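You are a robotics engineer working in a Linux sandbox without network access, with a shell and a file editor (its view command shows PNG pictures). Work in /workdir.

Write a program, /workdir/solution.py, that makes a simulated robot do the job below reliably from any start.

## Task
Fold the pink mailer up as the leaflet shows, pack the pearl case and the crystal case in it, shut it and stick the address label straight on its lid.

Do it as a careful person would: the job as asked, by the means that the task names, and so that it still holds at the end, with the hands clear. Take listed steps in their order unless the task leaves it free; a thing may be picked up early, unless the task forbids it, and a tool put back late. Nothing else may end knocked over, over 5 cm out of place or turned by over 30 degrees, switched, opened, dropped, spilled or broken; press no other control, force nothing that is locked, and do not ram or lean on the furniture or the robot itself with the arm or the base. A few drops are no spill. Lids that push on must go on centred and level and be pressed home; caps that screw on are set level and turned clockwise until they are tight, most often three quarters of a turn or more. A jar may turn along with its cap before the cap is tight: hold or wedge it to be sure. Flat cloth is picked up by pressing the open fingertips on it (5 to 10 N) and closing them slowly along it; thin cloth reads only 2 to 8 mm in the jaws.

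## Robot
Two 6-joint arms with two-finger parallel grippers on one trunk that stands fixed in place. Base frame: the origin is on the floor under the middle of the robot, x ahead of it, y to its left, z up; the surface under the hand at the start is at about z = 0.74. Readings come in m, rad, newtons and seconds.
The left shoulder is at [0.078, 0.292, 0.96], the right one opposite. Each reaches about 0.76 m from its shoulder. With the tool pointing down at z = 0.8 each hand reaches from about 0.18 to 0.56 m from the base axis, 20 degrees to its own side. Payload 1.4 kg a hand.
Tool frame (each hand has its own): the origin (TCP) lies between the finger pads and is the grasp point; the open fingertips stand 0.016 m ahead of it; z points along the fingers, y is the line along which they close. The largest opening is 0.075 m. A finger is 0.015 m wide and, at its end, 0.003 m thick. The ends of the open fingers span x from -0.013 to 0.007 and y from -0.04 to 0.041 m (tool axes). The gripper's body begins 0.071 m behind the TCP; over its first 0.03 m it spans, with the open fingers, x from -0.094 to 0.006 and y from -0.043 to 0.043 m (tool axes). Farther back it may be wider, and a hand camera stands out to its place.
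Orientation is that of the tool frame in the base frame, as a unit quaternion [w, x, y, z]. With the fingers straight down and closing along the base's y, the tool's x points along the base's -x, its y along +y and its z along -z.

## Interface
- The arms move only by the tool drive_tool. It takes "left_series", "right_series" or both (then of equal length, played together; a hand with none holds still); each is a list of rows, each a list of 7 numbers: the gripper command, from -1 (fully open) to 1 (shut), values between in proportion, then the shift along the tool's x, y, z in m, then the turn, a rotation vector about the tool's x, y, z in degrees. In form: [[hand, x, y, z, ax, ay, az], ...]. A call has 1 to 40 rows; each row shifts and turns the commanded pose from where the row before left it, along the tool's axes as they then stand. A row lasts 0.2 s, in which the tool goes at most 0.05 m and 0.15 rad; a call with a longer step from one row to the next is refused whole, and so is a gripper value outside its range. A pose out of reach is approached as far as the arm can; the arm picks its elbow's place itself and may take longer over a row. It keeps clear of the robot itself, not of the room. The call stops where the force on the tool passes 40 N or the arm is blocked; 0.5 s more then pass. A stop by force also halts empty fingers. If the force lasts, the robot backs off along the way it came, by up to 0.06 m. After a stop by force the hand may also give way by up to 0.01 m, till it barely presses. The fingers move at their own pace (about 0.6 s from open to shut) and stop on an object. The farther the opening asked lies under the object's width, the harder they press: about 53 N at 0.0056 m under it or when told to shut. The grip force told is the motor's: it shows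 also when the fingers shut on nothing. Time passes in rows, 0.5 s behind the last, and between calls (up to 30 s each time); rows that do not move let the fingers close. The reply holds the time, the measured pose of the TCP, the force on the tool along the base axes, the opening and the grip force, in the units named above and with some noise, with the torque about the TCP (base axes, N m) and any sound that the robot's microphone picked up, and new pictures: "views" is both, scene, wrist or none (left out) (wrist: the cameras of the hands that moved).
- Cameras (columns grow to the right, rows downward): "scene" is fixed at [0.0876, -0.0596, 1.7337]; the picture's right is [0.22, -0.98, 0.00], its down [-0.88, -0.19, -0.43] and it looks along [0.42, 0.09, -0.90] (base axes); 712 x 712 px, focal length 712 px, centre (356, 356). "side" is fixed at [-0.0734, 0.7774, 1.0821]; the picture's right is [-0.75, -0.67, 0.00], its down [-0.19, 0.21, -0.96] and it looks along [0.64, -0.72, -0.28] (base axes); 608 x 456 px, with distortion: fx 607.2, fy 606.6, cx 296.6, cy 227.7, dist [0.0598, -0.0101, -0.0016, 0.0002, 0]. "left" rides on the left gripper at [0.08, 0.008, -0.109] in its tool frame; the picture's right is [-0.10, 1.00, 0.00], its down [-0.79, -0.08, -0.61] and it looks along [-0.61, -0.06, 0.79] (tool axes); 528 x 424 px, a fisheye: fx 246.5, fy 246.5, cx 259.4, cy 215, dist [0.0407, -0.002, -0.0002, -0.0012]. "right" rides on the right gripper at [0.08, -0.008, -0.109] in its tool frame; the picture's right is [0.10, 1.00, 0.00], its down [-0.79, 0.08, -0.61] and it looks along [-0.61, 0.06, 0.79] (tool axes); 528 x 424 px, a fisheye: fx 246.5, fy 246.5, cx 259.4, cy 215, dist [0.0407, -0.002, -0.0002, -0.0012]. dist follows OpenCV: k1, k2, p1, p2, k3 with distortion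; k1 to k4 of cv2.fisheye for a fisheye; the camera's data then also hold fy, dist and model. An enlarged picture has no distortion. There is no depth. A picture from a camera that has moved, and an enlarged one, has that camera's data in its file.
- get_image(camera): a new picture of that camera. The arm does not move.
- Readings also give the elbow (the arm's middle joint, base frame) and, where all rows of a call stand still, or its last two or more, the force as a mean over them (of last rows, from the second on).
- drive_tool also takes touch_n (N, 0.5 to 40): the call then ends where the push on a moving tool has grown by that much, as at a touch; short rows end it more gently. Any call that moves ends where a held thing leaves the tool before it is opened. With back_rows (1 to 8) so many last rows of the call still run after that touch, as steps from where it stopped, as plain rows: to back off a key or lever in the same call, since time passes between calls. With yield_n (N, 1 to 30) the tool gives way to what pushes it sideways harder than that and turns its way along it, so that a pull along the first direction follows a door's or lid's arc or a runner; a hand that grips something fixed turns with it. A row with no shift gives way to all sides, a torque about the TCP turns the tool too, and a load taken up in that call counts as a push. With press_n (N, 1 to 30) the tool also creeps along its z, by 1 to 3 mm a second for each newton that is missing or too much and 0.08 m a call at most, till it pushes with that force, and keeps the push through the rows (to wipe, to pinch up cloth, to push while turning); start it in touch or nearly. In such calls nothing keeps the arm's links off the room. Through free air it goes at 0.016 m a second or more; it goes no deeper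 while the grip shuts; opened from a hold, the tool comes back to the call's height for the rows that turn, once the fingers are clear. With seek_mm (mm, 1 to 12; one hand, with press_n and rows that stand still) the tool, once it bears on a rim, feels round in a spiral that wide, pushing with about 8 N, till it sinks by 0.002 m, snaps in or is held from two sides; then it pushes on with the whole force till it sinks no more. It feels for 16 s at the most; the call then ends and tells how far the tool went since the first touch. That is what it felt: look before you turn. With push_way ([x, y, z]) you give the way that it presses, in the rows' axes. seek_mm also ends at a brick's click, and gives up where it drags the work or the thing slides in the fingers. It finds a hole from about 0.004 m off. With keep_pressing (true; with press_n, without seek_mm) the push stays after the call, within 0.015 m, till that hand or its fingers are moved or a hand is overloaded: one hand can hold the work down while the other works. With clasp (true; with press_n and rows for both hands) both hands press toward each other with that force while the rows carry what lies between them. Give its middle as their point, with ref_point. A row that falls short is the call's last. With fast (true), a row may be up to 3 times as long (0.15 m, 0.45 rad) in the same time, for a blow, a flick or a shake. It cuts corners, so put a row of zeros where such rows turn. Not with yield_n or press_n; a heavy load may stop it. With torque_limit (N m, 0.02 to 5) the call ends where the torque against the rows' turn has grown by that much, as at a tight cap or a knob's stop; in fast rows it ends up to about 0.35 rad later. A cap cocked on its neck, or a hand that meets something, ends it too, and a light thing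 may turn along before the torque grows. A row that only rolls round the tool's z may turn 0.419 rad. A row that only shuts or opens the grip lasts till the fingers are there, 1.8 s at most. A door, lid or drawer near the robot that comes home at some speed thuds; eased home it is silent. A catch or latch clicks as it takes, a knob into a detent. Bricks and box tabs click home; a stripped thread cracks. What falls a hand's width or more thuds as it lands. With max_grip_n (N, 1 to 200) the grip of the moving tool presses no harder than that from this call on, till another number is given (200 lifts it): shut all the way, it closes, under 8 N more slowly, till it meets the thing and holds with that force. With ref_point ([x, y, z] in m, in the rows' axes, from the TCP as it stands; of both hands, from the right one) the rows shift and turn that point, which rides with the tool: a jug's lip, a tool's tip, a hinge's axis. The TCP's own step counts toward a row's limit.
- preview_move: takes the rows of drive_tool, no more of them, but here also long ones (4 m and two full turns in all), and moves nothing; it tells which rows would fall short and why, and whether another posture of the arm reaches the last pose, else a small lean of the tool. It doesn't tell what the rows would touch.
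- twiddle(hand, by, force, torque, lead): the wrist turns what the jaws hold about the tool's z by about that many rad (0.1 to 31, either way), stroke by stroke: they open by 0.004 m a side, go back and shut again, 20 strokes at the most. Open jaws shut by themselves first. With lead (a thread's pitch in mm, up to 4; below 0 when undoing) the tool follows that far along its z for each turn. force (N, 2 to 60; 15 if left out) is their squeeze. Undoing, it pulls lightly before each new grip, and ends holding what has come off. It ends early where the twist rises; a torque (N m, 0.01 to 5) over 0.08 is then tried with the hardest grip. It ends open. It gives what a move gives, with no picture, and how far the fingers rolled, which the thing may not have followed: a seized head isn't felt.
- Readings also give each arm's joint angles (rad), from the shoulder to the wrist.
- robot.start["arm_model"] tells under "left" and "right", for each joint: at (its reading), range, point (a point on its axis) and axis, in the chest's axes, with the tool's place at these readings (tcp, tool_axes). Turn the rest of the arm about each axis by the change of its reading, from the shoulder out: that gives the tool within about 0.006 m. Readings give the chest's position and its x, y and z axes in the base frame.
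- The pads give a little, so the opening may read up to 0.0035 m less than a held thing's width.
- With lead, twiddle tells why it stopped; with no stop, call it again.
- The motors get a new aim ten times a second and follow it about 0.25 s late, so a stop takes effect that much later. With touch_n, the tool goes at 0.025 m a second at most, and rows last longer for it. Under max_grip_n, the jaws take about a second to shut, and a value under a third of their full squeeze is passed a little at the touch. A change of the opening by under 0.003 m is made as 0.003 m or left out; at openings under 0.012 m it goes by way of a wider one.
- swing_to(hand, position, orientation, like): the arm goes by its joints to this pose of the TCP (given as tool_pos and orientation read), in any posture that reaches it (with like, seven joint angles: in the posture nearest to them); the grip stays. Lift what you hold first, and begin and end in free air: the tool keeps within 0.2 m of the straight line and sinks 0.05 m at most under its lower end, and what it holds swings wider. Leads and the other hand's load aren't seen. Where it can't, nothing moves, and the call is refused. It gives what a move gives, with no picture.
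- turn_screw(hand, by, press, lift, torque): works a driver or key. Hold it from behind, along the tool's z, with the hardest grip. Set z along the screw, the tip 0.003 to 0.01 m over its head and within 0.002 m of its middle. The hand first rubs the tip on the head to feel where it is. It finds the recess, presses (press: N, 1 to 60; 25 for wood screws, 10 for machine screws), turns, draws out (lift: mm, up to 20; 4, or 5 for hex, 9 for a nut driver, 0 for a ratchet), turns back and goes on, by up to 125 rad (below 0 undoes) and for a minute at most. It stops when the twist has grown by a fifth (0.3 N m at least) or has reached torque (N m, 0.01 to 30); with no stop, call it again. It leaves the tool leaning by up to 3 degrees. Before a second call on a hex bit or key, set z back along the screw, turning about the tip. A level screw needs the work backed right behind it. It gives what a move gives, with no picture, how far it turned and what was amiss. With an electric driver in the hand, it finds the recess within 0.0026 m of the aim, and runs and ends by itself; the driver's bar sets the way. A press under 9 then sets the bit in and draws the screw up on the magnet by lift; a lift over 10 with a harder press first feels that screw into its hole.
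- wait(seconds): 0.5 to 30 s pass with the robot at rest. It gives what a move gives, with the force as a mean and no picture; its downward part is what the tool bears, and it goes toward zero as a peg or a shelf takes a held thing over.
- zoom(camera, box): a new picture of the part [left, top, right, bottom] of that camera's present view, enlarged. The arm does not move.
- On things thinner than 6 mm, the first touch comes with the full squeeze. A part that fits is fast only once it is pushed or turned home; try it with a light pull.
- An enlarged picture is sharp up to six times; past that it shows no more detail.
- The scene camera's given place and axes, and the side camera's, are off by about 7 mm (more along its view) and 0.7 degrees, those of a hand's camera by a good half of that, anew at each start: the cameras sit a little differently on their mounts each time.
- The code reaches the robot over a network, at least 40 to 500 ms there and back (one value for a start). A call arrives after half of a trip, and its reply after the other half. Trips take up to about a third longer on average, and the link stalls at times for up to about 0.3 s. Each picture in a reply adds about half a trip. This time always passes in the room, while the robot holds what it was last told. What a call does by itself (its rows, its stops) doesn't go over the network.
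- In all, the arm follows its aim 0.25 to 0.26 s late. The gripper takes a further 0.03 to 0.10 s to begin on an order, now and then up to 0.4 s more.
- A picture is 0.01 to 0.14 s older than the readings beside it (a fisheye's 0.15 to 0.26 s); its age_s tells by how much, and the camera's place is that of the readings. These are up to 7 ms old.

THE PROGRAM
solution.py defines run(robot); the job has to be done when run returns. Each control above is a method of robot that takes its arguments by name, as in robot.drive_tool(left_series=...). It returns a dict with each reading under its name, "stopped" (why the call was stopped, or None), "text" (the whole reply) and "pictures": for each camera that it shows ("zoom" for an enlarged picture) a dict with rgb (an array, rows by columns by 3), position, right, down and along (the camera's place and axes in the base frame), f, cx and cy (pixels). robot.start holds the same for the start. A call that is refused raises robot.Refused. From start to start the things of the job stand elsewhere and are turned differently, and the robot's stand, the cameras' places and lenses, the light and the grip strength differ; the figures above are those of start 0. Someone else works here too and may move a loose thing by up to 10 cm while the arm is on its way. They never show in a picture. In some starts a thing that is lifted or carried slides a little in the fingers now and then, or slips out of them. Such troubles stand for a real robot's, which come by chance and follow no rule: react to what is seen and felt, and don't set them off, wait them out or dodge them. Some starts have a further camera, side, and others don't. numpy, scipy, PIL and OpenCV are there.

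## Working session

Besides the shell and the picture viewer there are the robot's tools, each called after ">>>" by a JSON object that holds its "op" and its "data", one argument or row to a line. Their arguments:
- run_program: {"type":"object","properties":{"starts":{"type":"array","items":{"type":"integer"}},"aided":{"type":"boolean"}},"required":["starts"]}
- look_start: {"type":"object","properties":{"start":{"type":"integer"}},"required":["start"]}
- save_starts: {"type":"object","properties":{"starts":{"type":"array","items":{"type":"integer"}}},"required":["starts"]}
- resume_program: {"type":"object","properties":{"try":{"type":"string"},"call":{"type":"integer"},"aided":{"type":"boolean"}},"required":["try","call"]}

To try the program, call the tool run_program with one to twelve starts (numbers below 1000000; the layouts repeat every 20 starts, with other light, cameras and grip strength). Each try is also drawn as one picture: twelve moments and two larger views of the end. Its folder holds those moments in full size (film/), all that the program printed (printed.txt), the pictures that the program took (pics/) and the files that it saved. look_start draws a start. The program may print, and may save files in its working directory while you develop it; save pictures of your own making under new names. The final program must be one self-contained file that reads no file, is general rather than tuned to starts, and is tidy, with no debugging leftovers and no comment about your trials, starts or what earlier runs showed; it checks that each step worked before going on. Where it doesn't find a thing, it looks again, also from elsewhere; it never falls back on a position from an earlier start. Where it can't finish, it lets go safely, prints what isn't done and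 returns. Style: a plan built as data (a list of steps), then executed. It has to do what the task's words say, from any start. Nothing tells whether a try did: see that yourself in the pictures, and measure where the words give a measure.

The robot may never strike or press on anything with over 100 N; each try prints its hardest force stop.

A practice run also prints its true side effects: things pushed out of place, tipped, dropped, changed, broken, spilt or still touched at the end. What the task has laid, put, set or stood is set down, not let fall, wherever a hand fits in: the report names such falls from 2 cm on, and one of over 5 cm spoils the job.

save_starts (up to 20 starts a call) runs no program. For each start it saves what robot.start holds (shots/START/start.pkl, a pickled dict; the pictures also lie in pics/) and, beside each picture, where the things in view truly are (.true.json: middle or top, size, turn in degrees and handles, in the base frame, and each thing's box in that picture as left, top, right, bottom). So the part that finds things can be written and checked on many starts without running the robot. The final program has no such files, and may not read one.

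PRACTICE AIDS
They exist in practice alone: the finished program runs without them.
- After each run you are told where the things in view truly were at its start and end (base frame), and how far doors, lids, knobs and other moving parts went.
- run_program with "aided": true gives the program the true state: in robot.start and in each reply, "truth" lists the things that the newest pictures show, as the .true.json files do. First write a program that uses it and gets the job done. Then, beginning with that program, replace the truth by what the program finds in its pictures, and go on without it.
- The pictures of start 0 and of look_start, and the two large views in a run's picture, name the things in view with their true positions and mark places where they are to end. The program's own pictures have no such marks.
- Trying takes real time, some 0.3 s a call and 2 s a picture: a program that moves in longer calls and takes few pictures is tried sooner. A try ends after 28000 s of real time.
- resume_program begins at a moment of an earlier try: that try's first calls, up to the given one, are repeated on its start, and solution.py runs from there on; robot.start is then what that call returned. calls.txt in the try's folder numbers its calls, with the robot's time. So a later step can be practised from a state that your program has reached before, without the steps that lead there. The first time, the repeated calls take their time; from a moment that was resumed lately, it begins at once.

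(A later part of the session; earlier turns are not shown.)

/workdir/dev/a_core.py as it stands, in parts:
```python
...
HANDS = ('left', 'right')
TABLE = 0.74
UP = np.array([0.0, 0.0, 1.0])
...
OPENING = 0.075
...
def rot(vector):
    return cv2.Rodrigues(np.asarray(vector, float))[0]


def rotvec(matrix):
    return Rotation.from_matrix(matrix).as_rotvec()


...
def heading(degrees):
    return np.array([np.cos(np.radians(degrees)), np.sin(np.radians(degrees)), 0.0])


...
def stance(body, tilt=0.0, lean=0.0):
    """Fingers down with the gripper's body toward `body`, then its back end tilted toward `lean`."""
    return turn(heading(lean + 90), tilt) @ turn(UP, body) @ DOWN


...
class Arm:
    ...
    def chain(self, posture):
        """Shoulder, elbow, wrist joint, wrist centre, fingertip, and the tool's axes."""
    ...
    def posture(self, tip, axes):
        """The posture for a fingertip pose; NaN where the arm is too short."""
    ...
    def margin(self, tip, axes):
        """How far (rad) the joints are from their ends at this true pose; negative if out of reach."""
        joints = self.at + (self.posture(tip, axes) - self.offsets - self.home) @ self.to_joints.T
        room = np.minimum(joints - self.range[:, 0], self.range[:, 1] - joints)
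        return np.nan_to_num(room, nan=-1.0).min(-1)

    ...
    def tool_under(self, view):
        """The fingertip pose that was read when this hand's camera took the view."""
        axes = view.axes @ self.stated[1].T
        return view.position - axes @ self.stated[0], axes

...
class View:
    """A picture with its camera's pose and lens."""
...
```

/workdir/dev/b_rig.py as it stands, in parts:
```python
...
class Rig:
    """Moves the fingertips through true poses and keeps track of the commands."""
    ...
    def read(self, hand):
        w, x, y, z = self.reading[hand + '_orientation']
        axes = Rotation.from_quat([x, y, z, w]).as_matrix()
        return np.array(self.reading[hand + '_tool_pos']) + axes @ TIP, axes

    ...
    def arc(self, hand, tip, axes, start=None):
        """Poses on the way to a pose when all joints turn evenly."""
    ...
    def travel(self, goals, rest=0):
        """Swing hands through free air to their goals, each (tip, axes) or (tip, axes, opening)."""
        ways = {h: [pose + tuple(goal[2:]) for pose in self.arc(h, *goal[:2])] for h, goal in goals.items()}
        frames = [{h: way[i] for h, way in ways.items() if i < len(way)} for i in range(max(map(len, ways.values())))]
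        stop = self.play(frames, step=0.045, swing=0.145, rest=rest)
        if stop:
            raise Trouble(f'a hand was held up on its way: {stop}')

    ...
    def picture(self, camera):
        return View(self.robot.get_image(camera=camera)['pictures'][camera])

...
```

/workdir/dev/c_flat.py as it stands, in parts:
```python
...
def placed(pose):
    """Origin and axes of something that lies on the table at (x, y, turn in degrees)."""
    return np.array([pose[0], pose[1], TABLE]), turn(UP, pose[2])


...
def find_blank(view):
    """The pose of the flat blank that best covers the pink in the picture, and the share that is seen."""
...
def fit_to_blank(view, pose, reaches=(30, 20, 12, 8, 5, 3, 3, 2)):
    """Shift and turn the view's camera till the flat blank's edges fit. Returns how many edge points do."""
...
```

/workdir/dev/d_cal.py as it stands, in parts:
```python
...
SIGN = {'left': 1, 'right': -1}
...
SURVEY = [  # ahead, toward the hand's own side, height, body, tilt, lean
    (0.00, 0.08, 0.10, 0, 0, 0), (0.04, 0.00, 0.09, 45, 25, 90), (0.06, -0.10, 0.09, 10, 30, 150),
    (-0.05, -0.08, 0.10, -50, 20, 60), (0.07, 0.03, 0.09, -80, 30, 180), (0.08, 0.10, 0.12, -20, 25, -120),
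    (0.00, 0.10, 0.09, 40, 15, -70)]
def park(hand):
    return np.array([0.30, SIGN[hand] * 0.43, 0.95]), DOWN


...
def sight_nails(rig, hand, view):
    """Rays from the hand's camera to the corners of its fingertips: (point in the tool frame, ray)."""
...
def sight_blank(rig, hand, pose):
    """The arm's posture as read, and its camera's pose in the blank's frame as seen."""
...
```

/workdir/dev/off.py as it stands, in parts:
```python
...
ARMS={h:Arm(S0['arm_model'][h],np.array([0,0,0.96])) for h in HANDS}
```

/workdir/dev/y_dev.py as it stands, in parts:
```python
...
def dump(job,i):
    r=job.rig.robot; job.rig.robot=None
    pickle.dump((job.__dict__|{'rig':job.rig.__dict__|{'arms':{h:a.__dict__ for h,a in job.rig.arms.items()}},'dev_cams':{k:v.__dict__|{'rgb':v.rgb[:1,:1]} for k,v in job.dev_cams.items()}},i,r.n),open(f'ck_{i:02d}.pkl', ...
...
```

```bash
cd /workdir/dev && cat y_dev.py x1.py bld lg mont off.py
```

```text
# ================================================================ dev harness
import pickle, os, traceback, sys, base64, zlib
np.set_printoptions(precision=4,suppress=True,linewidth=220)
_LOG=[None]; _P=[None]
def log(*a):
    if _LOG[0] is None: _LOG[0]=open('log.txt','a')
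    print(f'[{_P[0].n if _P[0] else 0}]',*a,file=_LOG[0],flush=True)
class Proxy:
    def __init__(s,r,n=0): s.r=r; s.n=n; s.start=r.start; s.Refused=r.Refused; s.T={}; s.last=r.start; s.eat(r.start)
    def eat(s,rep):
        s.T={t['name'].replace('pink mailer ',''):t for t in rep.get('truth',[])}; s.last=rep
    def __getattr__(s,k):
        f=getattr(s.r,k)
        def g(**kw):
            s.n+=1; rep=f(**kw); s.eat(rep)
            extra=[l for l in rep['text'].split('\n') if l and not l.startswith(('left_','right_','time','chest','left joints','right joints'))]
            if k=='drive_tool' and (extra or rep['stopped']): log('  !!',extra,rep['stopped'])
            return rep
        return g
def short(n): return ''.join(w[0] for w in n.split())
def truth(tag=''):
    T=_P[0].T; m=T.get('pink mailer')
    log('   T',tag,m and (m['centre'],m['yaw'],m['tilt']),' '.join(f"{short(n)}={t['now']:.0f}" for n,t in sorted(T.items()) if 'now' in t and abs(t['now'])>0.5))
def state(job,hand,tag=''):
    o,a=placed(job.pose); p,R=job.rig.where(hand); c,_=job.rig.aim(hand)
    log('   S',tag,hand,'at',np.round(a.T@(p-o)*1000,1),'aim',np.round(a.T@(c-o)*1000,1),'F',np.round(a.T@job.rig.force(hand),1),'gap',job.rig.reading[hand+'_finger_gap'])
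def peek(job,point=(0,0,30),half=0.13,cam='side'):
    o,a=placed(job.pose); P=o+a@np.array(point)/1000; v=job.dev_cams[cam]
    return job.rig.enlarge(cam,v.project(P),half*v.focal[0]/np.linalg.norm(P-v.position))
def dump(job,i):
    r=job.rig.robot; job.rig.robot=None
    pickle.dump((job.__dict__|{'rig':job.rig.__dict__|{'arms':{h:a.__dict__ for h,a in job.rig.arms.items()}},'dev_cams':{k:v.__dict__|{'rgb':v.rgb[:1,:1]} for k,v in job.dev_cams.items()}},i,r.n),open(f'ck_{i:02d}.pkl','wb')); job.rig.robot=r
def make(cls,d): o=cls.__new__(cls); o.__dict__.update(d); return o
def run(robot):
    first=0
    if RESUME:
        d,first,n=pickle.loads(zlib.decompress(base64.b64decode(RESUME))); _P[0]=robot=Proxy(robot,n)
        job=make(Job,d); job.rig=make(Rig,d['rig']); job.rig.arms={h:make(Arm,a) for h,a in d['rig']['arms'].items()}; job.rig.robot=robot
        job.dev_cams={k:make(View,v) for k,v in d['dev_cams'].items()}
    else:
        _P[0]=robot=Proxy(robot); job=Job(robot); job.dev_cams={k:View(p) for k,p in robot.start['pictures'].items()}
    try:
        for i,(name,fn,*args) in enumerate(PLAN):
            if i<first: continue
            if i>=STOP: break
            log('=== step',i,name); fn(job,*args); truth('end'); dump(job,i+1)
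    except Exception:
        log(traceback.format_exc()); print(traceback.format_exc()[-400:])
def touches(job):
    rig=job.rig
    for h in HANDS:
        s=SIGN[h]
        for body,tilt,lean in ((0,0,0),(0,20,180),(0,40,180),(0,20,0),(0,25,90),(0,50,90),(0,25,-90)):
            R=job.stance(s*body,tilt,s*lean); P=(-s*30,10)
            try: rig.play([{h:(job.at(*P,60),None,0)},{h:(None,R)},{h:(job.at(*P,8),)}],rest=2)
            except Trouble: log('unreach',h,body,tilt,lean); continue
            for z in np.arange(6,-8,-1.5):
                rig.play([{h:(job.at(*P,z),)}],rest=2); F=rig.force(h)[2]
                if F>2.5: break
            v=rig.arms[h].correct(rig.picture(h)); n=fit_to_blank(v,job.pose,(8,5,3,2)); A=rig.arms[h]; tool=v.axes@A.mount[1].T; tip=v.position-tool@A.mount[0]
            log(h,body,tilt,lean,'F',F,'read z',round((rig.where(h)[0][2]-TABLE-CARD)*1000,2),'seen z',round((tip[2]-TABLE-CARD)*1000,2),'dxy',np.round((tip-rig.where(h)[0])[:2]*1000,1),n,'down in tool',np.round(-tool[2],3))
        rig.play([{h:(job.at(*P,90),)},{h:park(h)}])
PLAN=[('cal',calibrate),('touch',touches)]
#!/usr/bin/env python3
"""bld [-r RUN STEP] [-s STOP] extra.py ... : build dev solution from parts ([a-x]_*.py) + extras; prints the resume call"""
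import sys,glob,os,pickle,base64,zlib,py_compile,re
os.chdir('/workdir/dev'); a=sys.argv[1:]; res='None'; stop=99
while a and a[0] in('-r','-s'):
    if a[0]=='-r':
        run=glob.glob('/workdir/runs/'+a[1]+'*')[0]; raw=open(f'{run}/ck_{int(a[2]):02d}.pkl','rb').read(); res=repr(base64.b64encode(zlib.compress(raw)).decode())
        print('resume: try',os.path.basename(run),'call',pickle.loads(raw)[2]); a=a[3:]
    else: stop=int(a[1]); a=a[2:]
parts=[f for f in sorted(glob.glob('[a-s]_*.py'))]
src=''.join(open(f).read() for f in parts+['y_dev.py']+a)+f'\nSTOP={stop}\nRESUME={res}\n'
compile(src,'solution.py','exec'); open('/workdir/solution.py','w').write(src); print('built',len(src))
#!/bin/bash
# lg [RUN] : print log of newest (or named) run
d=$( [ -n "$1" ] && ls -d /workdir/runs/$1* | head -1 || ls -dt /workdir/runs/* | head -1); echo $d; cut -c1-${W:-230} $d/log.txt
#!/usr/bin/env python3
"""mont RUN cols size n1 n2 ... : montage of pictures by call number (RUN '-' = newest) -> view/m.png"""
import sys,glob,cv2,numpy as np,os
run=sys.argv[1]
run=sorted(glob.glob('/workdir/runs/*'),key=os.path.getmtime)[-1] if run=='-' else glob.glob('/workdir/runs/'+run+'*')[0]
cols,size=int(sys.argv[2]),int(sys.argv[3]); fs=[]
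for a in sys.argv[4:]:
    fs+=sorted(glob.glob(f'{run}/pics/{int(a):03d}_*.png') if a.isdigit() else (glob.glob(f'{run}/pics/*{a}*.png') or glob.glob(f'{run}/{a}*.png') or glob.glob(f'{run}/{a}*.jpg')))
ims=[]
for f in fs:
    im=cv2.imread(f); k=size/im.shape[1]; im=cv2.resize(im,None,fx=k,fy=k,interpolation=cv2.INTER_AREA)
    im=im[:,:size]
    cv2.putText(im,os.path.basename(f)[:-4],(3,14),0,0.45,(0,255,255),1); ims.append(im)
rows=[]
for i in range(0,len(ims),cols):
    r=ims[i:i+cols]; H=max(x.shape[0] for x in r); R=np.zeros((H,size*cols,3),np.uint8)
    for j,x in enumerate(r): R[:x.shape[0],j*size:j*size+x.shape[1]]=x
    rows.append(R)
cv2.imwrite('/workdir/view/m.png',np.vstack(rows)); print(run,len(ims))
import glob,pickle,os
os.chdir('/workdir/dev')
exec(''.join(open(f).read() for f in sorted(glob.glob('[a-s]_*.py'))))
np.set_printoptions(precision=4,suppress=True,linewidth=220)
def log(*a): print(*a)
S0=pickle.load(open('/workdir/shots/0/start.pkl','rb'))
ARMS={h:Arm(S0['arm_model'][h],np.array([0,0,0.96])) for h in HANDS}
```

View /workdir/start0/pics/000_scene.png

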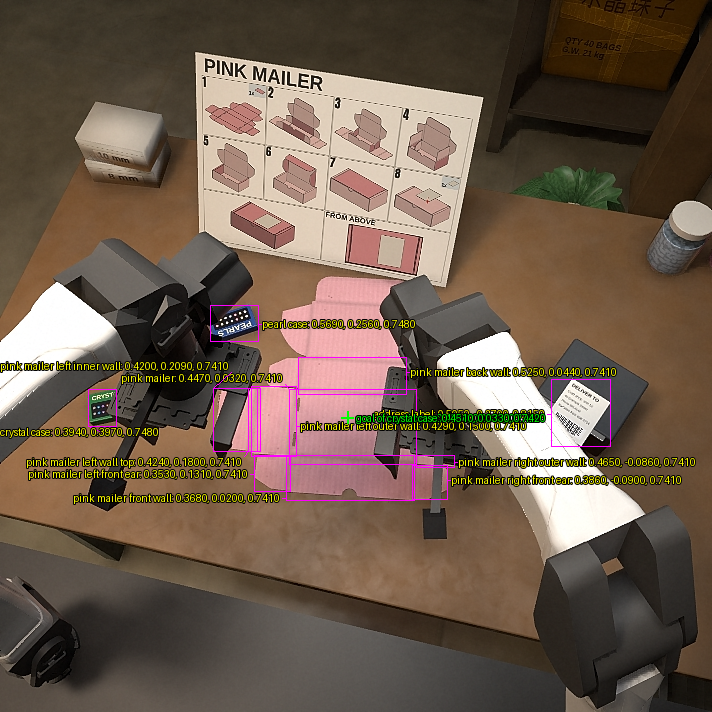

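View /workdir/start0/pics/000_side.png

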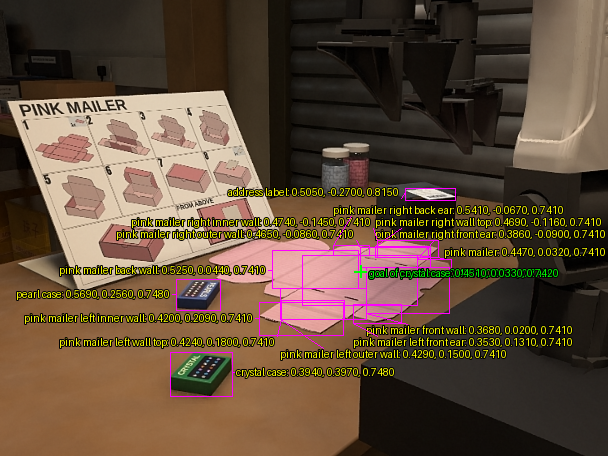

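```bash
cd /workdir/dev && python3 - <<'E'
import re
s=open('d_cal.py').read()
s=s.replace("(0.08, 0.10, 0.12, -20, 25, -120)","(0.04, 0.10, 0.11, -20, 20, -140)")
open('d_cal.py','w').write(s)
E
cat > t_reach.py <<'E'
exec(open('/workdir/dev/off.py').read())
for mx in (0.33,0.38):
  for my in (-0.05,0.05):
    print(mx,my,[round(float(ARMS['left'].margin(np.array([mx+a,my+b,TABLE+h]),stance(body,t,l))),2) for a,b,h,body,t,l in SURVEY])
E
python3 t_reach.py; ./bld x1.py
```

```text
0.33 -0.05 [0.52, 0.61, 0.97, 0.46, 0.93, 0.49, 0.29]
0.33 0.05 [0.63, 0.84, 1.13, 0.66, 1.09, 0.71, 0.45]
0.38 -0.05 [0.41, 0.67, 0.86, 0.18, 0.89, 0.41, 0.17]
0.38 0.05 [0.55, 0.84, 1.12, 0.53, 1.14, 0.65, 0.37]
built 31474
```

>>> {"op": "run_program", "data": {
  "starts": [15],
  "aided": true
}}

```text
start 15: the program ran to its end; ended at 223 s after 154 calls; force stops 0; side effects: none; picture: runs/010_start15/film.png
truly, at the start (base frame, m): pink mailer middle [0.354, 0.019, 0.741], turned -81.0 degrees; pearl case middle [0.572, 0.284, 0.748], turned 77.0 degrees; pink mailer inside top [0.358, 0.019, 0.742], turned -81.0 degrees; crystal case middle [0.456, 0.288, 0.748], turned 117.0 degrees; address label middle [0.562, -0.215, 0.815], turned -54.0 degrees; pink mailer right front ear middle [0.294, -0.104, 0.741], turned to -0.0 degrees (shut 90.0, open 0.0); pink mailer right outer wall middle [0.372, -0.1, 0.741], turned to -0.0 degrees (shut 90.0, open 0.0); pink mailer right wall top middle [0.377, -0.129, 0.741], turned to 0.0 degrees (shut 90.0, open 0.0); pink mailer right inner wall middle [0.382, -0.158, 0.741], turned to 0.0 degrees (shut 90.0, open 0.0); pink mailer front wall middle [0.276, 0.006, 0.741], turned to 0.0 degrees (shut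 90.0, open 0.0); pink mailer right back ear middle [0.448, -0.08, 0.741], turned to 0.0 degrees (shut 90.0, open 0.0); pink mailer back wall middle [0.433, 0.031, 0.741], turned to -0.0 degrees (shut 90.0, open 0.0); pink mailer left inner wall middle [0.327, 0.196, 0.741], turned to 0.0 degrees (shut 90.0, open 0.0); pink mailer left wall top middle [0.331, 0.166, 0.741], turned to 0.0 degrees (shut 90.0, open 0.0); pink mailer left outer wall middle [0.336, 0.137, 0.741], turned to -0.0 degrees (shut 90.0, open 0.0); pink mailer right lid wing middle [0.527, -0.058, 0.741], turned to 0.0 degrees (shut 90.0, open 0.0)
truly, at the end (base frame, m): pink mailer middle [0.354, 0.019, 0.741], turned -81.0 degrees; pearl case middle [0.572, 0.284, 0.748], turned 77.0 degrees; pink mailer inside top [0.358, 0.019, 0.742], turned -81.0 degrees; crystal case middle [0.456, 0.288, 0.748], turned 117.0 degrees; address label middle [0.562, -0.215, 0.815], turned -54.0 degrees; pink mailer left inner wall middle [0.327, 0.196, 0.741], turned to 0.0 degrees (shut 90.0, open 0.0); pink mailer left wall top middle [0.331, 0.166, 0.741], turned to 0.0 degrees (shut 90.0, open 0.0); pink mailer right inner wall middle [0.382, -0.158, 0.741], turned to 0.0 degrees (shut 90.0, open 0.0); pink mailer left outer wall middle [0.336, 0.137, 0.741], turned to -0.0 degrees (shut 90.0, open 0.0); pink mailer left back ear middle [0.414, 0.141, 0.741], turned to 0.0 degrees (shut 90.0, open 0.0); pink mailer right wall top middle [0.377, -0.129, 0.741], turned to 0.0 degrees (shut 90.0, open 0.0); pink mailer left front ear middle [0.26, 0.117, 0.741], turned to -0.0 degrees (shut 90.0, open 0.0); pink mailer right front ear middle [0.294, -0.104, 0.741], turned to -0.0 degrees (shut 90.0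, open 0.0); pink mailer right outer wall middle [0.372, -0.1, 0.741], turned to -0.0 degrees (shut 90.0, open 0.0); pink mailer left lid wing middle [0.495, 0.144, 0.741], turned to 0.0 degrees (shut 90.0, open 0.0); label feeder middle [0.596, -0.189, 0.777], turned -54.0 degrees
truly, parts that move: pink mailer right front ear turns from 90 (shut) to 0 (open) degrees: -0 at the start, -0 to -0 on the way, -0 at the end; pink mailer right outer wall turns from 90 (shut) to 0 (open) degrees: -0 at the start, -0 to -0 on the way, -0 at the end; pink mailer right wall top turns from 90 (shut) to 0 (open) degrees: 0 at the start, 0 to 0 on the way, 0 at the end; pink mailer right inner wall turns from 90 (shut) to 0 (open) degrees: 0 at the start, 0 to 0 on the way, 0 at the end; pink mailer front wall turns from 90 (shut) to 0 (open) degrees: 0 at the start, 0 to 0 on the way, 0 at the end; pink mailer right back ear turns from 90 (shut) to 0 (open) degrees: 0 at the start, 0 to 0 on the way, 0 at the end; pink mailer back wall turns from 90 (shut) to 0 (open) degrees: -0 at the start, -0 to -0 on the way, -0 at the end; pink mailer left inner wall turns from 90 (shut) to 0 (open) degrees: 0 at the start, 0 to 0 on the way, 0 at the end
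Traceback (most recent call last):
  File "solution.py", line 630, in run
    log('=== step',i,name); fn(job,*args); truth('end'); dump(job,i+1)
                            ~~^^^^^^^^^^^
  File "solution.py", line 550, in calibrate
    raise Trouble('the flat mailer was not found')
<run_path>.Trouble: the flat mailer was not found
```

```bash
cd /workdir/dev && W=400 ./lg | head -30; ls /workdir/runs/010_start15/pics | head -70 | tr '\n' ' '
```

```text
/workdir/runs/010_start15
[0] === step 0 cal
[51] calibration [  0.3544   0.0199 -81.031 ] [1.5 0.7 1.6 4.1 1.1 1.7 3.2 2.2 1.8 2.3 4.7 1.8 1.9 4. ] [6, 5] [(array([-0.6,  0.2, -0.7,  0.3,  1.8, -1.1]), array([-0.3, -2.5,  2.9])), (array([ 0.3, -0.4, -0.6,  0.3,  0.5, -5.2]), array([0.1, 5.2, 2.4]))]
[104] calibration [  0.3541   0.0197 -80.9509] [1.1 0.7 1.7 3.9 1.2 2.4 3.3 2.2 1.5 2.3 4.5 2.2 1.7 3.8] [6, 6] [(array([-0.6,  0.3, -0.7,  0.3,  1.9, -1.1]), array([-0.3, -2.5,  2.9])), (array([ 0.3, -0.4, -0.6,  0.2,  0.5, -5.3]), array([0.1, 5.2, 2.6]))]
[154] calibration [  0.3542   0.0207 -80.8934] [1.5 0.7 1.6 3.4 1.1 2.4 3.3 2.4 1.7 2.3 4.6 1.9 1.7 3.9] [6, 5] [(array([-0.5,  0.4, -0.8,  0.3,  1.8, -1.1]), array([-0.3, -2.5,  2.9])), (array([ 0.4, -0.5, -0.5,  0.3,  0.5, -5.2]), array([0.3, 5.2, 2.3]))]
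[154] Traceback (most recent call last):
  File "solution.py", line 630, in run
    log('=== step',i,name); fn(job,*args); truth('end'); dump(job,i+1)
                            ~~^^^^^^^^^^^
  File "solution.py", line 550, in calibrate
    raise Trouble('the flat mailer was not found')
<run_path>.Trouble: the flat mailer was not found

000_left.json 000_left.png 000_right.json 000_right.png 000_scene.json 000_scene.png 000_side.json 000_side.png 002_scene.json 002_scene.png 004_left.json 004_left.png 005_left.json 005_left.png 006_zoom.json 006_zoom.png 008_zoom.json 008_zoom.png 010_left.json 010_left.png 011_left.json 011_left.png 012_zoom.json 012_zoom.png 015_left.json 015_left.png 016_left.json 016_left.png 017_zoom.json 017_zoom.png 018_zoom.json 018_zoom.png 021_left.json 021_left.png 022_left.json 022_left.png 023_zoom.json 023_zoom.png 024_zoom.json 024_zoom.png 026_left.json 026_left.png 029_left.json 029_left.png 032_left.json 032_left.png 036_right.json 036_right.png 037_right.json 037_right.png 038_zoom.json 038_zoom.png 039_zoom.json 039_zoom.png 042_right.json 042_right.png 043_right.json 043_right.png 044_zoom.json 044_zoom.png 047_right.json 047_right.png 048_right.json 048_right.png 049_zoom.json 049_zoom.png 050_zoom.json 050_zoom.png 053_right.json 053_right.png 
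```

```bash
cd /workdir/dev && head -20 /workdir/runs/010_start15/calls.txt | cut -c1-150; cat /workdir/runs/010_start15/pics/004_left.json; ./mont - 4 400 4 10 15 21 26 29 32 6 8 12 17 18
```

```text
1 3.1 s drive_tool
2 3.4 s get_image
3 7.3 s drive_tool
4 7.6 s get_image
5 8.1 s get_image
6 8.5 s zoom
7 8.9 s zoom
8 12.2 s drive_tool
9 12.6 s get_image
10 13.0 s get_image
11 13.4 s zoom
12 16.6 s drive_tool
13 16.8 s get_image
14 17.3 s get_image
15 17.6 s zoom
16 18.1 s zoom
17 21.8 s drive_tool
18 22.1 s get_image
19 22.6 s get_image
20 23.0 s zoom
{"position": [0.2984, 0.0942, 0.9652], "right": [0.1026, 0.9948, -0.0035], "down": [0.7898, -0.0793, 0.6083], "along": [0.6048, -0.0652, -0.7937], "f": 246.5, "cx": 259.4, "cy": 215.0, "fy": 246.5, "dist": [0.0407, -0.002, -0.0002, -0.0012], "model": "fisheye", "age_s": 0.19}/workdir/runs/010_start15 12
```

View /workdir/view/m.png

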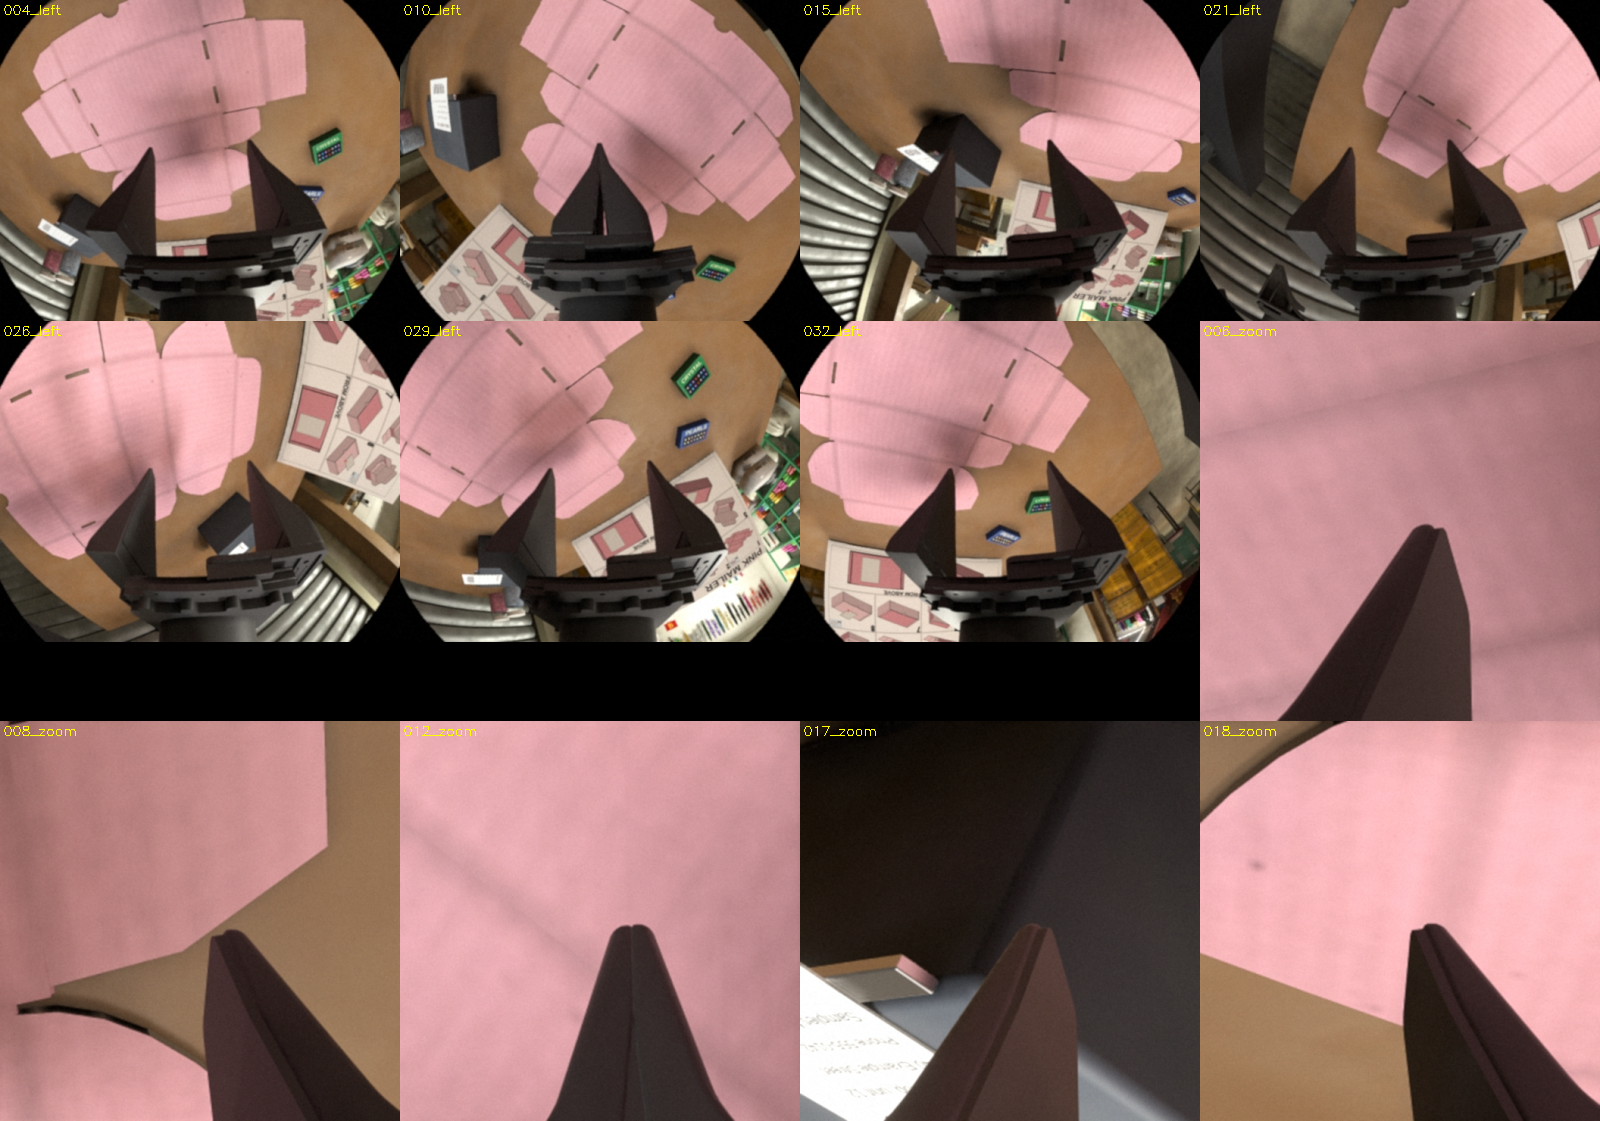

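```bash
cd /workdir/dev && cat > an4.py <<'E'
exec(open('/workdir/dev/off.py').read())
import json
S=pickle.load(open('/workdir/shots/15/start.pkl','rb'))
class Rb: start=S
rig=Rig(Rb)
def load(f):
    d=json.load(open(f[:-4]+'.json')); d['rgb']=cv2.imread(f)[...,::-1].copy(); return View(d)
pose=np.array([0.3544,0.0199,-81.03])
sights=[];prev=None
for f in sorted(glob.glob('/workdir/runs/010_start15/pics/*_left.png')+glob.glob('/workdir/runs/010_start15/pics/*_right.png'))[2:]:
    h=f.split('_')[-1][:-4]; v=load(f); arm=rig.arms[h]; g=arm.posture(*arm.tool_under(v))
    n=fit_to_blank(v,pose); o,a=placed(pose)
    same=prev is not None and np.abs(g-prev).max()<0.01; prev=g
    print(f[-14:],n,np.degrees(g).round(1),(v.position*1000).round(1),same)
    if not same: sights.append((h,g,a.T@(v.position-o),a.T@v.axes))
pickle.dump(sights,open('s15.pkl','wb'))
E
python3 an4.py | head -40
```

```text
s/004_left.png 248 [-30.5  52.6 -17.  -90.2  -0.2 -30.3] [296.   88.3 958.8] False
s/005_left.png 250 [-30.5  52.6 -17.  -90.2  -0.2 -30.3] [296.1  88.2 958.9] True
s/010_left.png 245 [-25.4  49.6 -25.1 -79.  -22.4 -72.6] [358.    8.3 957.7] False
s/011_left.png 241 [-25.4  49.6 -25.1 -79.  -22.4 -72.6] [357.9   8.5 957.6] True
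s/015_left.png 145 [-44.6  46.  -18.2 -60.9   7.2 -52.8] [312.  -77.8 901.2] False
s/016_left.png 147 [-44.6  46.  -18.2 -60.9   7.2 -52.8] [312.1 -77.8 901.1] True
s/021_left.png 161 [-46.9  38.9  -8.  -83.8 -18.8   1.8] [300.8  24.7 940.9] False
s/022_left.png 159 [-46.9  38.9  -8.  -83.8 -18.8   1.8] [300.8  24.5 941. ] True
s/026_left.png 187 [-45.1  53.3 -26.5 -67.8  20.7  38.9] [375.2 117.7 928.7] False
s/029_left.png 193 [-35.2  52.3 -15.1 -84.4  19.4 -13.9] [313.8 110.6 950.4] False
s/032_left.png 195 [ -29.3   47.8  -16.6 -101.5   10.   -70.1] [325.2  29.4 937. ] False
/036_right.png 298 [ 31.6  51.1 -15.8 -90.1   0.4  31.5] [300.5 -85.4 961.6] False
/037_right.png 302 [ 31.6  51.1 -15.8 -90.1   0.4  31.5] [300.4 -85.3 961.6] True
/042_right.png 248 [ 27.3  48.6 -24.  -77.7  22.   74.5] [353.   -0.8 961. ] False
/043_right.png 252 [ 27.3  48.6 -24.  -77.7  22.   74.5] [353.   -0.9 961. ] True
/047_right.png 180 [ 45.9  43.4 -16.4 -60.8  -7.7  54.1] [310.9  83.9 898.2] False
/048_right.png 180 [ 45.9  43.4 -16.4 -60.8  -7.7  54.1] [310.9  83.9 898.3] True
/053_right.png 147 [ 47.9  35.3  -4.9 -83.5  18.8  -0.7] [313.1 -13.8 938.4] False
/055_right.png 227 [ 46.5  50.6 -24.1 -68.6 -21.  -37.5] [388.  -98.7 930.6] False
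/058_right.png 196 [ 36.8  49.7 -13.2 -85.2 -19.6  15.5] [ 320.1 -102.1  953.6] False
/060_right.png 174 [  31.1   45.4  -14.9 -101.8   -9.6   71.9] [322.8 -16.2 943. ] False
s/065_left.png 250 [-29.5  53.  -16.1 -90.1  -1.7 -28.9] [299.5  94.9 965. ] False
s/066_left.png 250 [-29.5  53.  -16.1 -90.1  -1.7 -28.9] [299.6  94.8 965.2] True
s/071_left.png 247 [-24.8  49.3 -24.1 -79.3 -24.1 -71.2] [360.1  12.  963.5] False
s/072_left.png 248 [-24.8  49.3 -24.1 -79.3 -24.1 -71.2] [360.1  12.  963.5] True
s/076_left.png 145 [-43.9  46.  -17.7 -61.1   5.1 -51.9] [313.8 -73.2 905.6] False
s/077_left.png 144 [-43.9  46.  -17.7 -61.1   5.1 -51.9] [313.8 -73.3 905.5] True
s/082_left.png 162 [-46.3  39.2  -7.3 -83.9 -20.5   3. ] [304.1  27.6 945. ] False
s/083_left.png 161 [-46.3  39.2  -7.3 -83.9 -20.5   3. ] [304.2  27.8 945.1] True
s/087_left.png 191 [-44.7  52.9 -26.  -68.3  18.8  39.6] [378.5 117.2 928.1] False
s/090_left.png 194 [-34.4  52.2 -14.4 -84.7  17.4 -12.9] [315.9 114.2 954.7] False
s/093_left.png 206 [ -28.6   47.4  -15.9 -101.4    7.8  -68.8] [327.6  30.6 943.8] False
/097_right.png 284 [ 31.4  51.  -14.9 -90.1  -0.1  36.8] [301.8 -74.2 965.4] False
/098_right.png 287 [ 31.4  51.  -14.9 -90.1  -0.1  36.8] [301.8 -74.2 965.4] True
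/102_right.png 249 [ 27.   49.1 -23.7 -78.1  21.3  79.7] [360.8   4.5 965.9] False
/103_right.png 248 [ 27.   49.1 -23.7 -78.1  21.3  79.7] [360.9   4.6 965.9] True
/107_right.png 185 [ 45.7  43.9 -15.5 -61.2  -8.5  59.4] [313.3  92.4 906.3] False
/108_right.png 182 [ 45.7  43.9 -15.5 -61.2  -8.5  59.4] [313.3  92.4 906.4] True
/112_right.png 163 [ 47.6  35.4  -3.9 -83.8  18.5   4.3] [305.5  -9.7 946.7] False
/113_right.png 163 [ 47.6  35.4  -3.9 -83.8  18.5   4.3] [305.5  -9.8 946.7] True
```

```bash
cd /workdir/dev && cat > an5.py <<'E'
exec(open('/workdir/dev/off.py').read())
S=pickle.load(open('/workdir/shots/15/start.pkl','rb'))
class Rb: start=S
rig=Rig(Rb)
sights=pickle.load(open('s15.pkl','rb')); print(len(sights))
pose=np.array([0.3544,0.0199,-81.03])
import copy
for h in HANDS: print(rig.arms[h].foot,rig.arms[h].lengths,rig.arms[h].hand); 
print(S['arm_model']['left'])
def grav(arm,g):
    pts,ax=arm.chain(g); 
    masses=[(0.5*(pts[0]+pts[1]),1.0),(0.5*(pts[1]+pts[2]),0.7),(pts[3],0.4),(pts[4]+ax@np.array([0,0,-0.11]),0.8)]
    out=heading(np.degrees(g[0])); across=np.cross(UP,out)
    along=np.cos(g[3])*out+np.sin(g[3])*UP
    axes=[(pts[0],-across,0),(pts[1],-across,1),(pts[2],-across,2),(pts[3],np.cross(along,across),3)]
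    return np.array([sum(np.cross(c-p,-UP*m*9.8)@a for c,m in masses[k:]) for p,a,k in axes])
def run(extra):
    n=12+19
    def setup(x):
        arms={}
        for i,h in enumerate(HANDS):
            a=copy.deepcopy(rig.arms[h]); o=x[n*i:n*i+n]; a.offsets=o[:6]; a.mount=(a.stated[0]+o[6:9],rot(o[9:12])@a.stated[1])
            a.foot=a.foot+o[12:15]; a.lengths=a.lengths+o[15:19]; a.sag=o[19:23]; a.gain=o[23:29]; a.tilt=o[29:31]; arms[h]=a
        return arms,pose+x[-3:]*[1,1,57.3]
    sp=np.r_[[0.03,0.03,0.03,0.06,0.05,0.08],[0.005]*3,[0.005]*3,[0.005 if 'foot' in extra else 1e-6]*3,[0.005 if 'len' in extra else 1e-6]*4,[0.02 if 'sag' in extra else 1e-7]*4,[0.05 if 'gain' in extra else 1e-6]*6,[0.02 if 'tilt' in extra else 1e-6]*2]
    sp=np.r_[sp,sp,0.02,0.02,0.03]
    G=[grav(rig.arms[h],g) for h,g,_,_ in sights]
    def mis(y):
        x=y*sp; arms,p=setup(x); o,a=placed(p); e=[]
        for (h,g,pos,cam),t in zip(sights,G):
            A=arms[h]; s=t*A.sag; d=np.r_[0,np.cumsum(s[:3]),s[3],0]
            q=(g-A.home)@A.to_joints.T; d=d+np.linalg.solve(A.to_joints,q*A.gain)
            tip,tool=A.pose(g+A.offsets+d); Rt=rot(np.r_[A.tilt,0]); tip=A.foot+Rt@(tip-A.foot); tool=Rt@tool
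            seen=a@cam@A.mount[1].T
            e+=[(o+a@pos-seen@A.mount[0]-tip)/0.0008,rotvec(seen@tool.T)/0.003]
        return np.concatenate(e+[y])
    f=least_squares(mis,np.zeros(len(sp)),max_nfev=15); r=f.fun[:6*len(sights)].reshape(-1,6)
    print(extra,'rms mm',np.sqrt((r[:,:3]**2).mean(0))*0.8,'deg',np.degrees(np.sqrt((r[:,3:]**2).mean(0))*0.003))
    x=f.x*sp
    for i in (0,1):
        o=x[n*i:n*i+n]; print('   off',np.degrees(o[:6]).round(1),'mount',(o[6:9]*1000).round(1),np.degrees(o[9:12]).round(2),'foot',(o[12:15]*1000).round(1),'len',(o[15:19]*1000).round(1),'sag',np.degrees(o[19:23]).round(2),'gain',o[23:29].round(3),np.degrees(o[29:]).round(2))
    return r
r=run([]); print((r[:14]*[.8,.8,.8,.17,.17,.17]).round(2))
for e in (['foot'],['len'],['sag'],['gain'],['tilt'],['foot','len','sag','gain','tilt']): r=run(e)
print((r[:14]*[.8,.8,.8,.17,.17,.17]).round(2))
E
time python3 an5.py
```

```text
42
[0.06   0.3    0.9599] [0.02   0.264  0.2523 0.0741] [ 0.0451 -0.0001  0.1822]
[ 0.06   -0.3     0.9599] [0.02   0.264  0.2523 0.0739] [0.0451 0.     0.1823]
{'at': [0.21049, 0.14067, 0.0, 1.55282, 1.4488, 1.57359, 0.20822], 'range': [[-2.58309, 3.01942], [-1.53589, 2.05949], [0.0, 0.0], [0.03491, 3.05433], [-1.53589, 1.53589], [0.03491, 3.10669], [-2.05949, 2.05949]], 'point': [[0.06, 0.3, -0.0409], [0.0796, 0.2958, 0.0], [0.0796, 0.2958, 0.0], [0.1157, 0.2881, 0.2614], [0.3607, 0.2357, 0.291], [0.3993, 0.2275, 0.2169], [0.3607, 0.2359, 0.1817]], 'axis': [[0.0, 0.0, -1.0], [0.2089, 0.9779, 0.0], [0.0, 0.0, 0.0], [0.2089, 0.9779, 0.0], [0.2089, 0.9779, 0.0], [0.9779, -0.2089, -0.0007], [0.0001, -0.0028, 1.0]], 'slides': [False, False, False, False, False, False, False], 'tcp': [0.3166, 0.2363, 0.0507], 'tool_axes': [[-1.0, 0.0023, 0.0001], [0.0023, 1.0, 0.0028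], [-0.0001, 0.0028, -1.0]]}
[] rms mm [0.7544 0.6616 0.8288] deg [0.2906 0.1624 0.1952]
   off [-0.6 -0.8 -1.   0.4  1.9 -1.2] mount [ 1.8 -1.7 -2.3] [0.15 0.07 0.01] foot [-0. -0. -0.] len [0. 0. 0. 0.] sag [0. 0. 0. 0.] gain [-0.  0. -0. -0. -0.  0.] [ 0. -0.]
   off [ 0.1 -1.4 -1.1  0.2  0.5 -5.2] mount [ 2.5  4.6 -3.7] [-0.31 -0.38 -0.05] foot [0. 0. 0.] len [ 0.  0.  0. -0.] sag [0. 0. 0. 0.] gain [-0.  0. -0. -0. -0.  0.] [-0. -0.]
[[-0.98 -0.74  0.41 -0.16 -0.03  0.04]
 [-0.65 -0.75 -0.03  0.11 -0.11  0.01]
 [ 0.54  0.28  0.57  0.32  0.12 -0.12]
 [ 0.91  0.48 -0.78  0.36 -0.22  0.28]
 [ 0.06 -0.43 -1.24 -0.1   0.03 -0.28]
 [-0.82 -0.01  0.6  -0.04  0.16  0.02]
 [ 0.45  0.14  0.41 -0.4  -0.3   0.09]
 [-0.45  0.92  0.74  0.14 -0.22 -0.18]
 [-0.88  0.66  0.98 -0.01 -0.14  0.1 ]
 [ 0.62 -0.73  0.19 -0.48  0.    0.27]
 [ 1.06 -0.2  -0.38 -0.58 -0.08 -0.12]
 [ 0.04  0.84 -1.95 -0.11  0.01  0.3 ]
 [-0.47  0.23  0.04  0.23  0.03  0.02]
 [ 0.12  0.24  0.41  0.24 -0.3  -0.32]]
['foot'] rms mm [0.4553 0.5642 0.8863] deg [0.2876 0.1614 0.198 ]
   off [-0.4  0.1 -0.8  0.3  1.9 -1.1] mount [ 1.5 -1.6 -2.5] [0.17 0.07 0.  ] foot [-0.2 -2.4 -3.7] len [-0. -0. -0. -0.] sag [0. 0. 0. 0.] gain [-0.  0. -0. -0. -0.  0.] [ 0. -0.]
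   off [ 0.1 -0.7 -1.   0.2  0.5 -5.3] mount [ 2.3  4.5 -4. ] [-0.33 -0.39 -0.05] foot [ 0.2  2.4 -3.2] len [-0. -0. -0. -0.] sag [0. 0. 0. 0.] gain [-0.  0. -0. -0. -0.  0.] [-0. -0.]
['len'] rms mm [0.6643 0.7305 0.7893] deg [0.2904 0.1629 0.195 ]
   off [-0.6 -0.8 -1.1  0.4  1.9 -1.2] mount [ 1.9 -1.7 -2.4] [0.15 0.07 0.01] foot [-0. -0. -0.] len [-3.7  2.4  2.5  0.6] sag [0. 0. 0. 0.] gain [-0.  0. -0. -0. -0.  0.] [ 0. -0.]
   off [ 0.1 -1.6 -1.2  0.2  0.5 -5.2] mount [ 2.5  4.6 -3.6] [-0.3  -0.38 -0.05] foot [ 0.  0. -0.] len [-2.8  1.5  1.3 -0.1] sag [0. 0. 0. 0.] gain [-0.  0. -0. -0. -0.  0.] [-0. -0.]
['sag'] rms mm [0.8464 0.5825 0.8003] deg [0.185  0.1227 0.2056]
   off [-0.6  0.3 -0.3  1.   1.8 -1.1] mount [ 2.  -2.  -0.9] [0.03 0.36 0.01] foot [-0. -0.  0.] len [0. 0. 0. 0.] sag [ 0.1  -0.1   0.46  0.96] gain [-0. -0.  0. -0. -0.  0.] [ 0. -0.]
   off [ 0.   0.3 -0.   1.3  0.6 -5.3] mount [ 2.4  5.1 -2. ] [-0.2  -0.11 -0.06] foot [ 0.  0. -0.] len [0. 0. 0. 0.] sag [ 0.16 -0.1   0.48  0.91] gain [-0.  0.  0. -0. -0.  0.] [-0. -0.]
['gain'] rms mm [0.5262 0.385  0.8577] deg [0.1773 0.1393 0.1798]
   off [-1.1 -0.5 -0.   1.1  1.9 -1.1] mount [ 0.9 -2.4 -0. ] [0.08 0.16 0.01] foot [-0. -0. -0.] len [0. 0. 0. 0.] sag [ 0.  0.  0. -0.] gain [-0.016  0.01  -0.002 -0.009 -0.014  0.002] [ 0. -0.]
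   off [-0.2 -0.7 -0.7  0.8  0.5 -5.3] mount [ 1.4  5.3 -1.3] [-0.22 -0.33 -0.06] foot [ 0.  0. -0.] len [ 0. -0.  0.  0.] sag [ 0.  0. -0.  0.] gain [-0.01   0.008 -0.009 -0.012 -0.012  0.002] [-0. -0.]
['tilt'] rms mm [0.6868 0.4982 0.6176] deg [0.1886 0.1647 0.1055]
   off [-0.8 -1.6 -2.3 -0.8  1.5 -1.3] mount [ 1.2 -1.8 -1.5] [ 0.2  -0.03  0.01] foot [-0. -0. -0.] len [0. 0. 0. 0.] sag [0. 0. 0. 0.] gain [-0. -0.  0. -0. -0. -0.] [-0.35 -1.15]
   off [ 0.1 -2.1 -2.8 -1.2  1.4 -4.9] mount [ 1.4  4.6 -2.3] [-0.34 -0.49 -0.05] foot [ 0.  0. -0.] len [ 0. -0.  0.  0.] sag [0. 0. 0. 0.] gain [-0. -0.  0. -0. -0. -0.] [ 0.04 -1.67]
['foot', 'len', 'sag', 'gain', 'tilt'] rms mm [0.3439 0.3512 0.3323] deg [0.0688 0.075  0.0821]
   off [-0.9 -0.6 -0.8  1.   1.4 -1.2] mount [ 0.8 -2.  -0. ] [0.04 0.11 0.01] foot [-0.8  0.1 -4.4] len [-1.   2.5  5.9  1.9] sag [-0.19  0.39 -0.88  0.35] gain [-0.014  0.017 -0.016 -0.026 -0.009  0.001] [-0.22 -1.02]
   off [ 0.1 -0.7 -1.8 -0.6  1.6 -5.1] mount [ 1.1  4.6 -1.6] [-0.18 -0.3  -0.05] foot [ 0.7 -0.1 -5.3] len [ 0.7 -0.9  4.8  1.3] sag [-0.08  0.06 -0.46  0.71] gain [-0.012  0.01  -0.012 -0.02  -0.004  0.001] [-0.08 -1.66]
[[-0.45 -0.22  0.1  -0.05  0.09  0.03]
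 [-0.24 -0.22 -0.12  0.01 -0.01  0.1 ]
 [-0.56 -0.86  0.53  0.05 -0.   -0.12]
 [ 0.08  0.51 -0.35 -0.08 -0.04  0.11]
 [-0.04 -0.24 -0.38 -0.11 -0.1  -0.12]
 [-0.29  0.39  0.37  0.19  0.1   0.02]
 [ 0.67  0.31 -0.   -0.1  -0.13 -0.06]
 [ 0.12  0.02  0.36  0.03 -0.03 -0.09]
 [-0.26  0.17  0.24  0.04 -0.03 -0.03]
 [-0.66  0.74  0.45 -0.04 -0.07  0.06]
 [ 0.49 -0.26  0.22 -0.04  0.06  0.02]
 [-0.2   0.46 -0.3  -0.01 -0.11  0.  ]
 [-0.   -0.47 -0.23  0.03  0.07  0.08]
 [ 0.39  0.15 -0.37  0.01 -0.02  0.04]]
real	0m29.374s
user	0m31.139s
sys	0m0.137s
```

```bash
cd /workdir/dev && cat > x2.py <<'E'
def gather(job):
    rig=job.rig; rng=np.random.default_rng(1)
    rig.travel({h: (*park(h), OPENING) for h in HANDS})
    pose,share=find_blank(rig.picture('scene')); job.pose=pose
    sights=[];nails={h:[] for h in HANDS}
    for h in HANDS:
        s=SIGN[h]; k=0
        while k<34:
            tip=np.array([rng.uniform(0.28,0.47),s*rng.uniform(-0.12,0.2),TABLE+rng.uniform(0.07,0.13)])
            R=stance(rng.uniform(-180,180),rng.uniform(0,50),rng.uniform(-180,180))
            A=rig.arms[h]
            if A.margin(tip,R)<0.12: continue
            cam=tip+R@A.stated[0]; look=R@A.stated[1][:,2]
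            if look[2]>-0.5 or cam[2]<TABLE+0.1 or cam[0]<0.24: continue
            hit=cam+look*(TABLE-cam[2])/look[2]
            if np.linalg.norm(hit[:2]-pose[:2]-0.03*heading(pose[2]+90)[:2])>0.16: continue
            way=rig.arc(h,tip,R)
            pts=np.array([t+r@p for t,r in way for p in ([0,0,0],[-0.094,0.04,-0.09],[-0.094,-0.04,-0.09],[0.09,0,-0.125],[0,0,-0.2])])
            if pts[:,2].min()<TABLE+0.035 or ((pts[:,0]<0.21)&(pts[:,2]<0.93)).any() or pts[:,0].max()>0.55 or ((pts[:,2]<0.84)&(pts[:,1]<-0.14)).any(): continue
            gap=rng.choice([0,0.02,0.04,0.06,0.075,0.075])
            rig.travel({h:(tip,R,gap)},rest=4); k+=1
            sg=sight_blank(rig,h,pose)
            if sg: sights.append(sg)
            if k%2: nails[h]+=sight_nails(rig,h,rig.picture(h))
        rig.travel({h:(tip+0.06*UP,R)}); rig.travel({h:park(h)})
    pickle.dump((rig.robot.start['arm_model'],{h:rig.arms[h].stated for h in HANDS},sights,nails,pose),open('cal.pkl','wb'))
PLAN=[('g',gather)]
E
./bld x2.py
```

```text
built 32056
```

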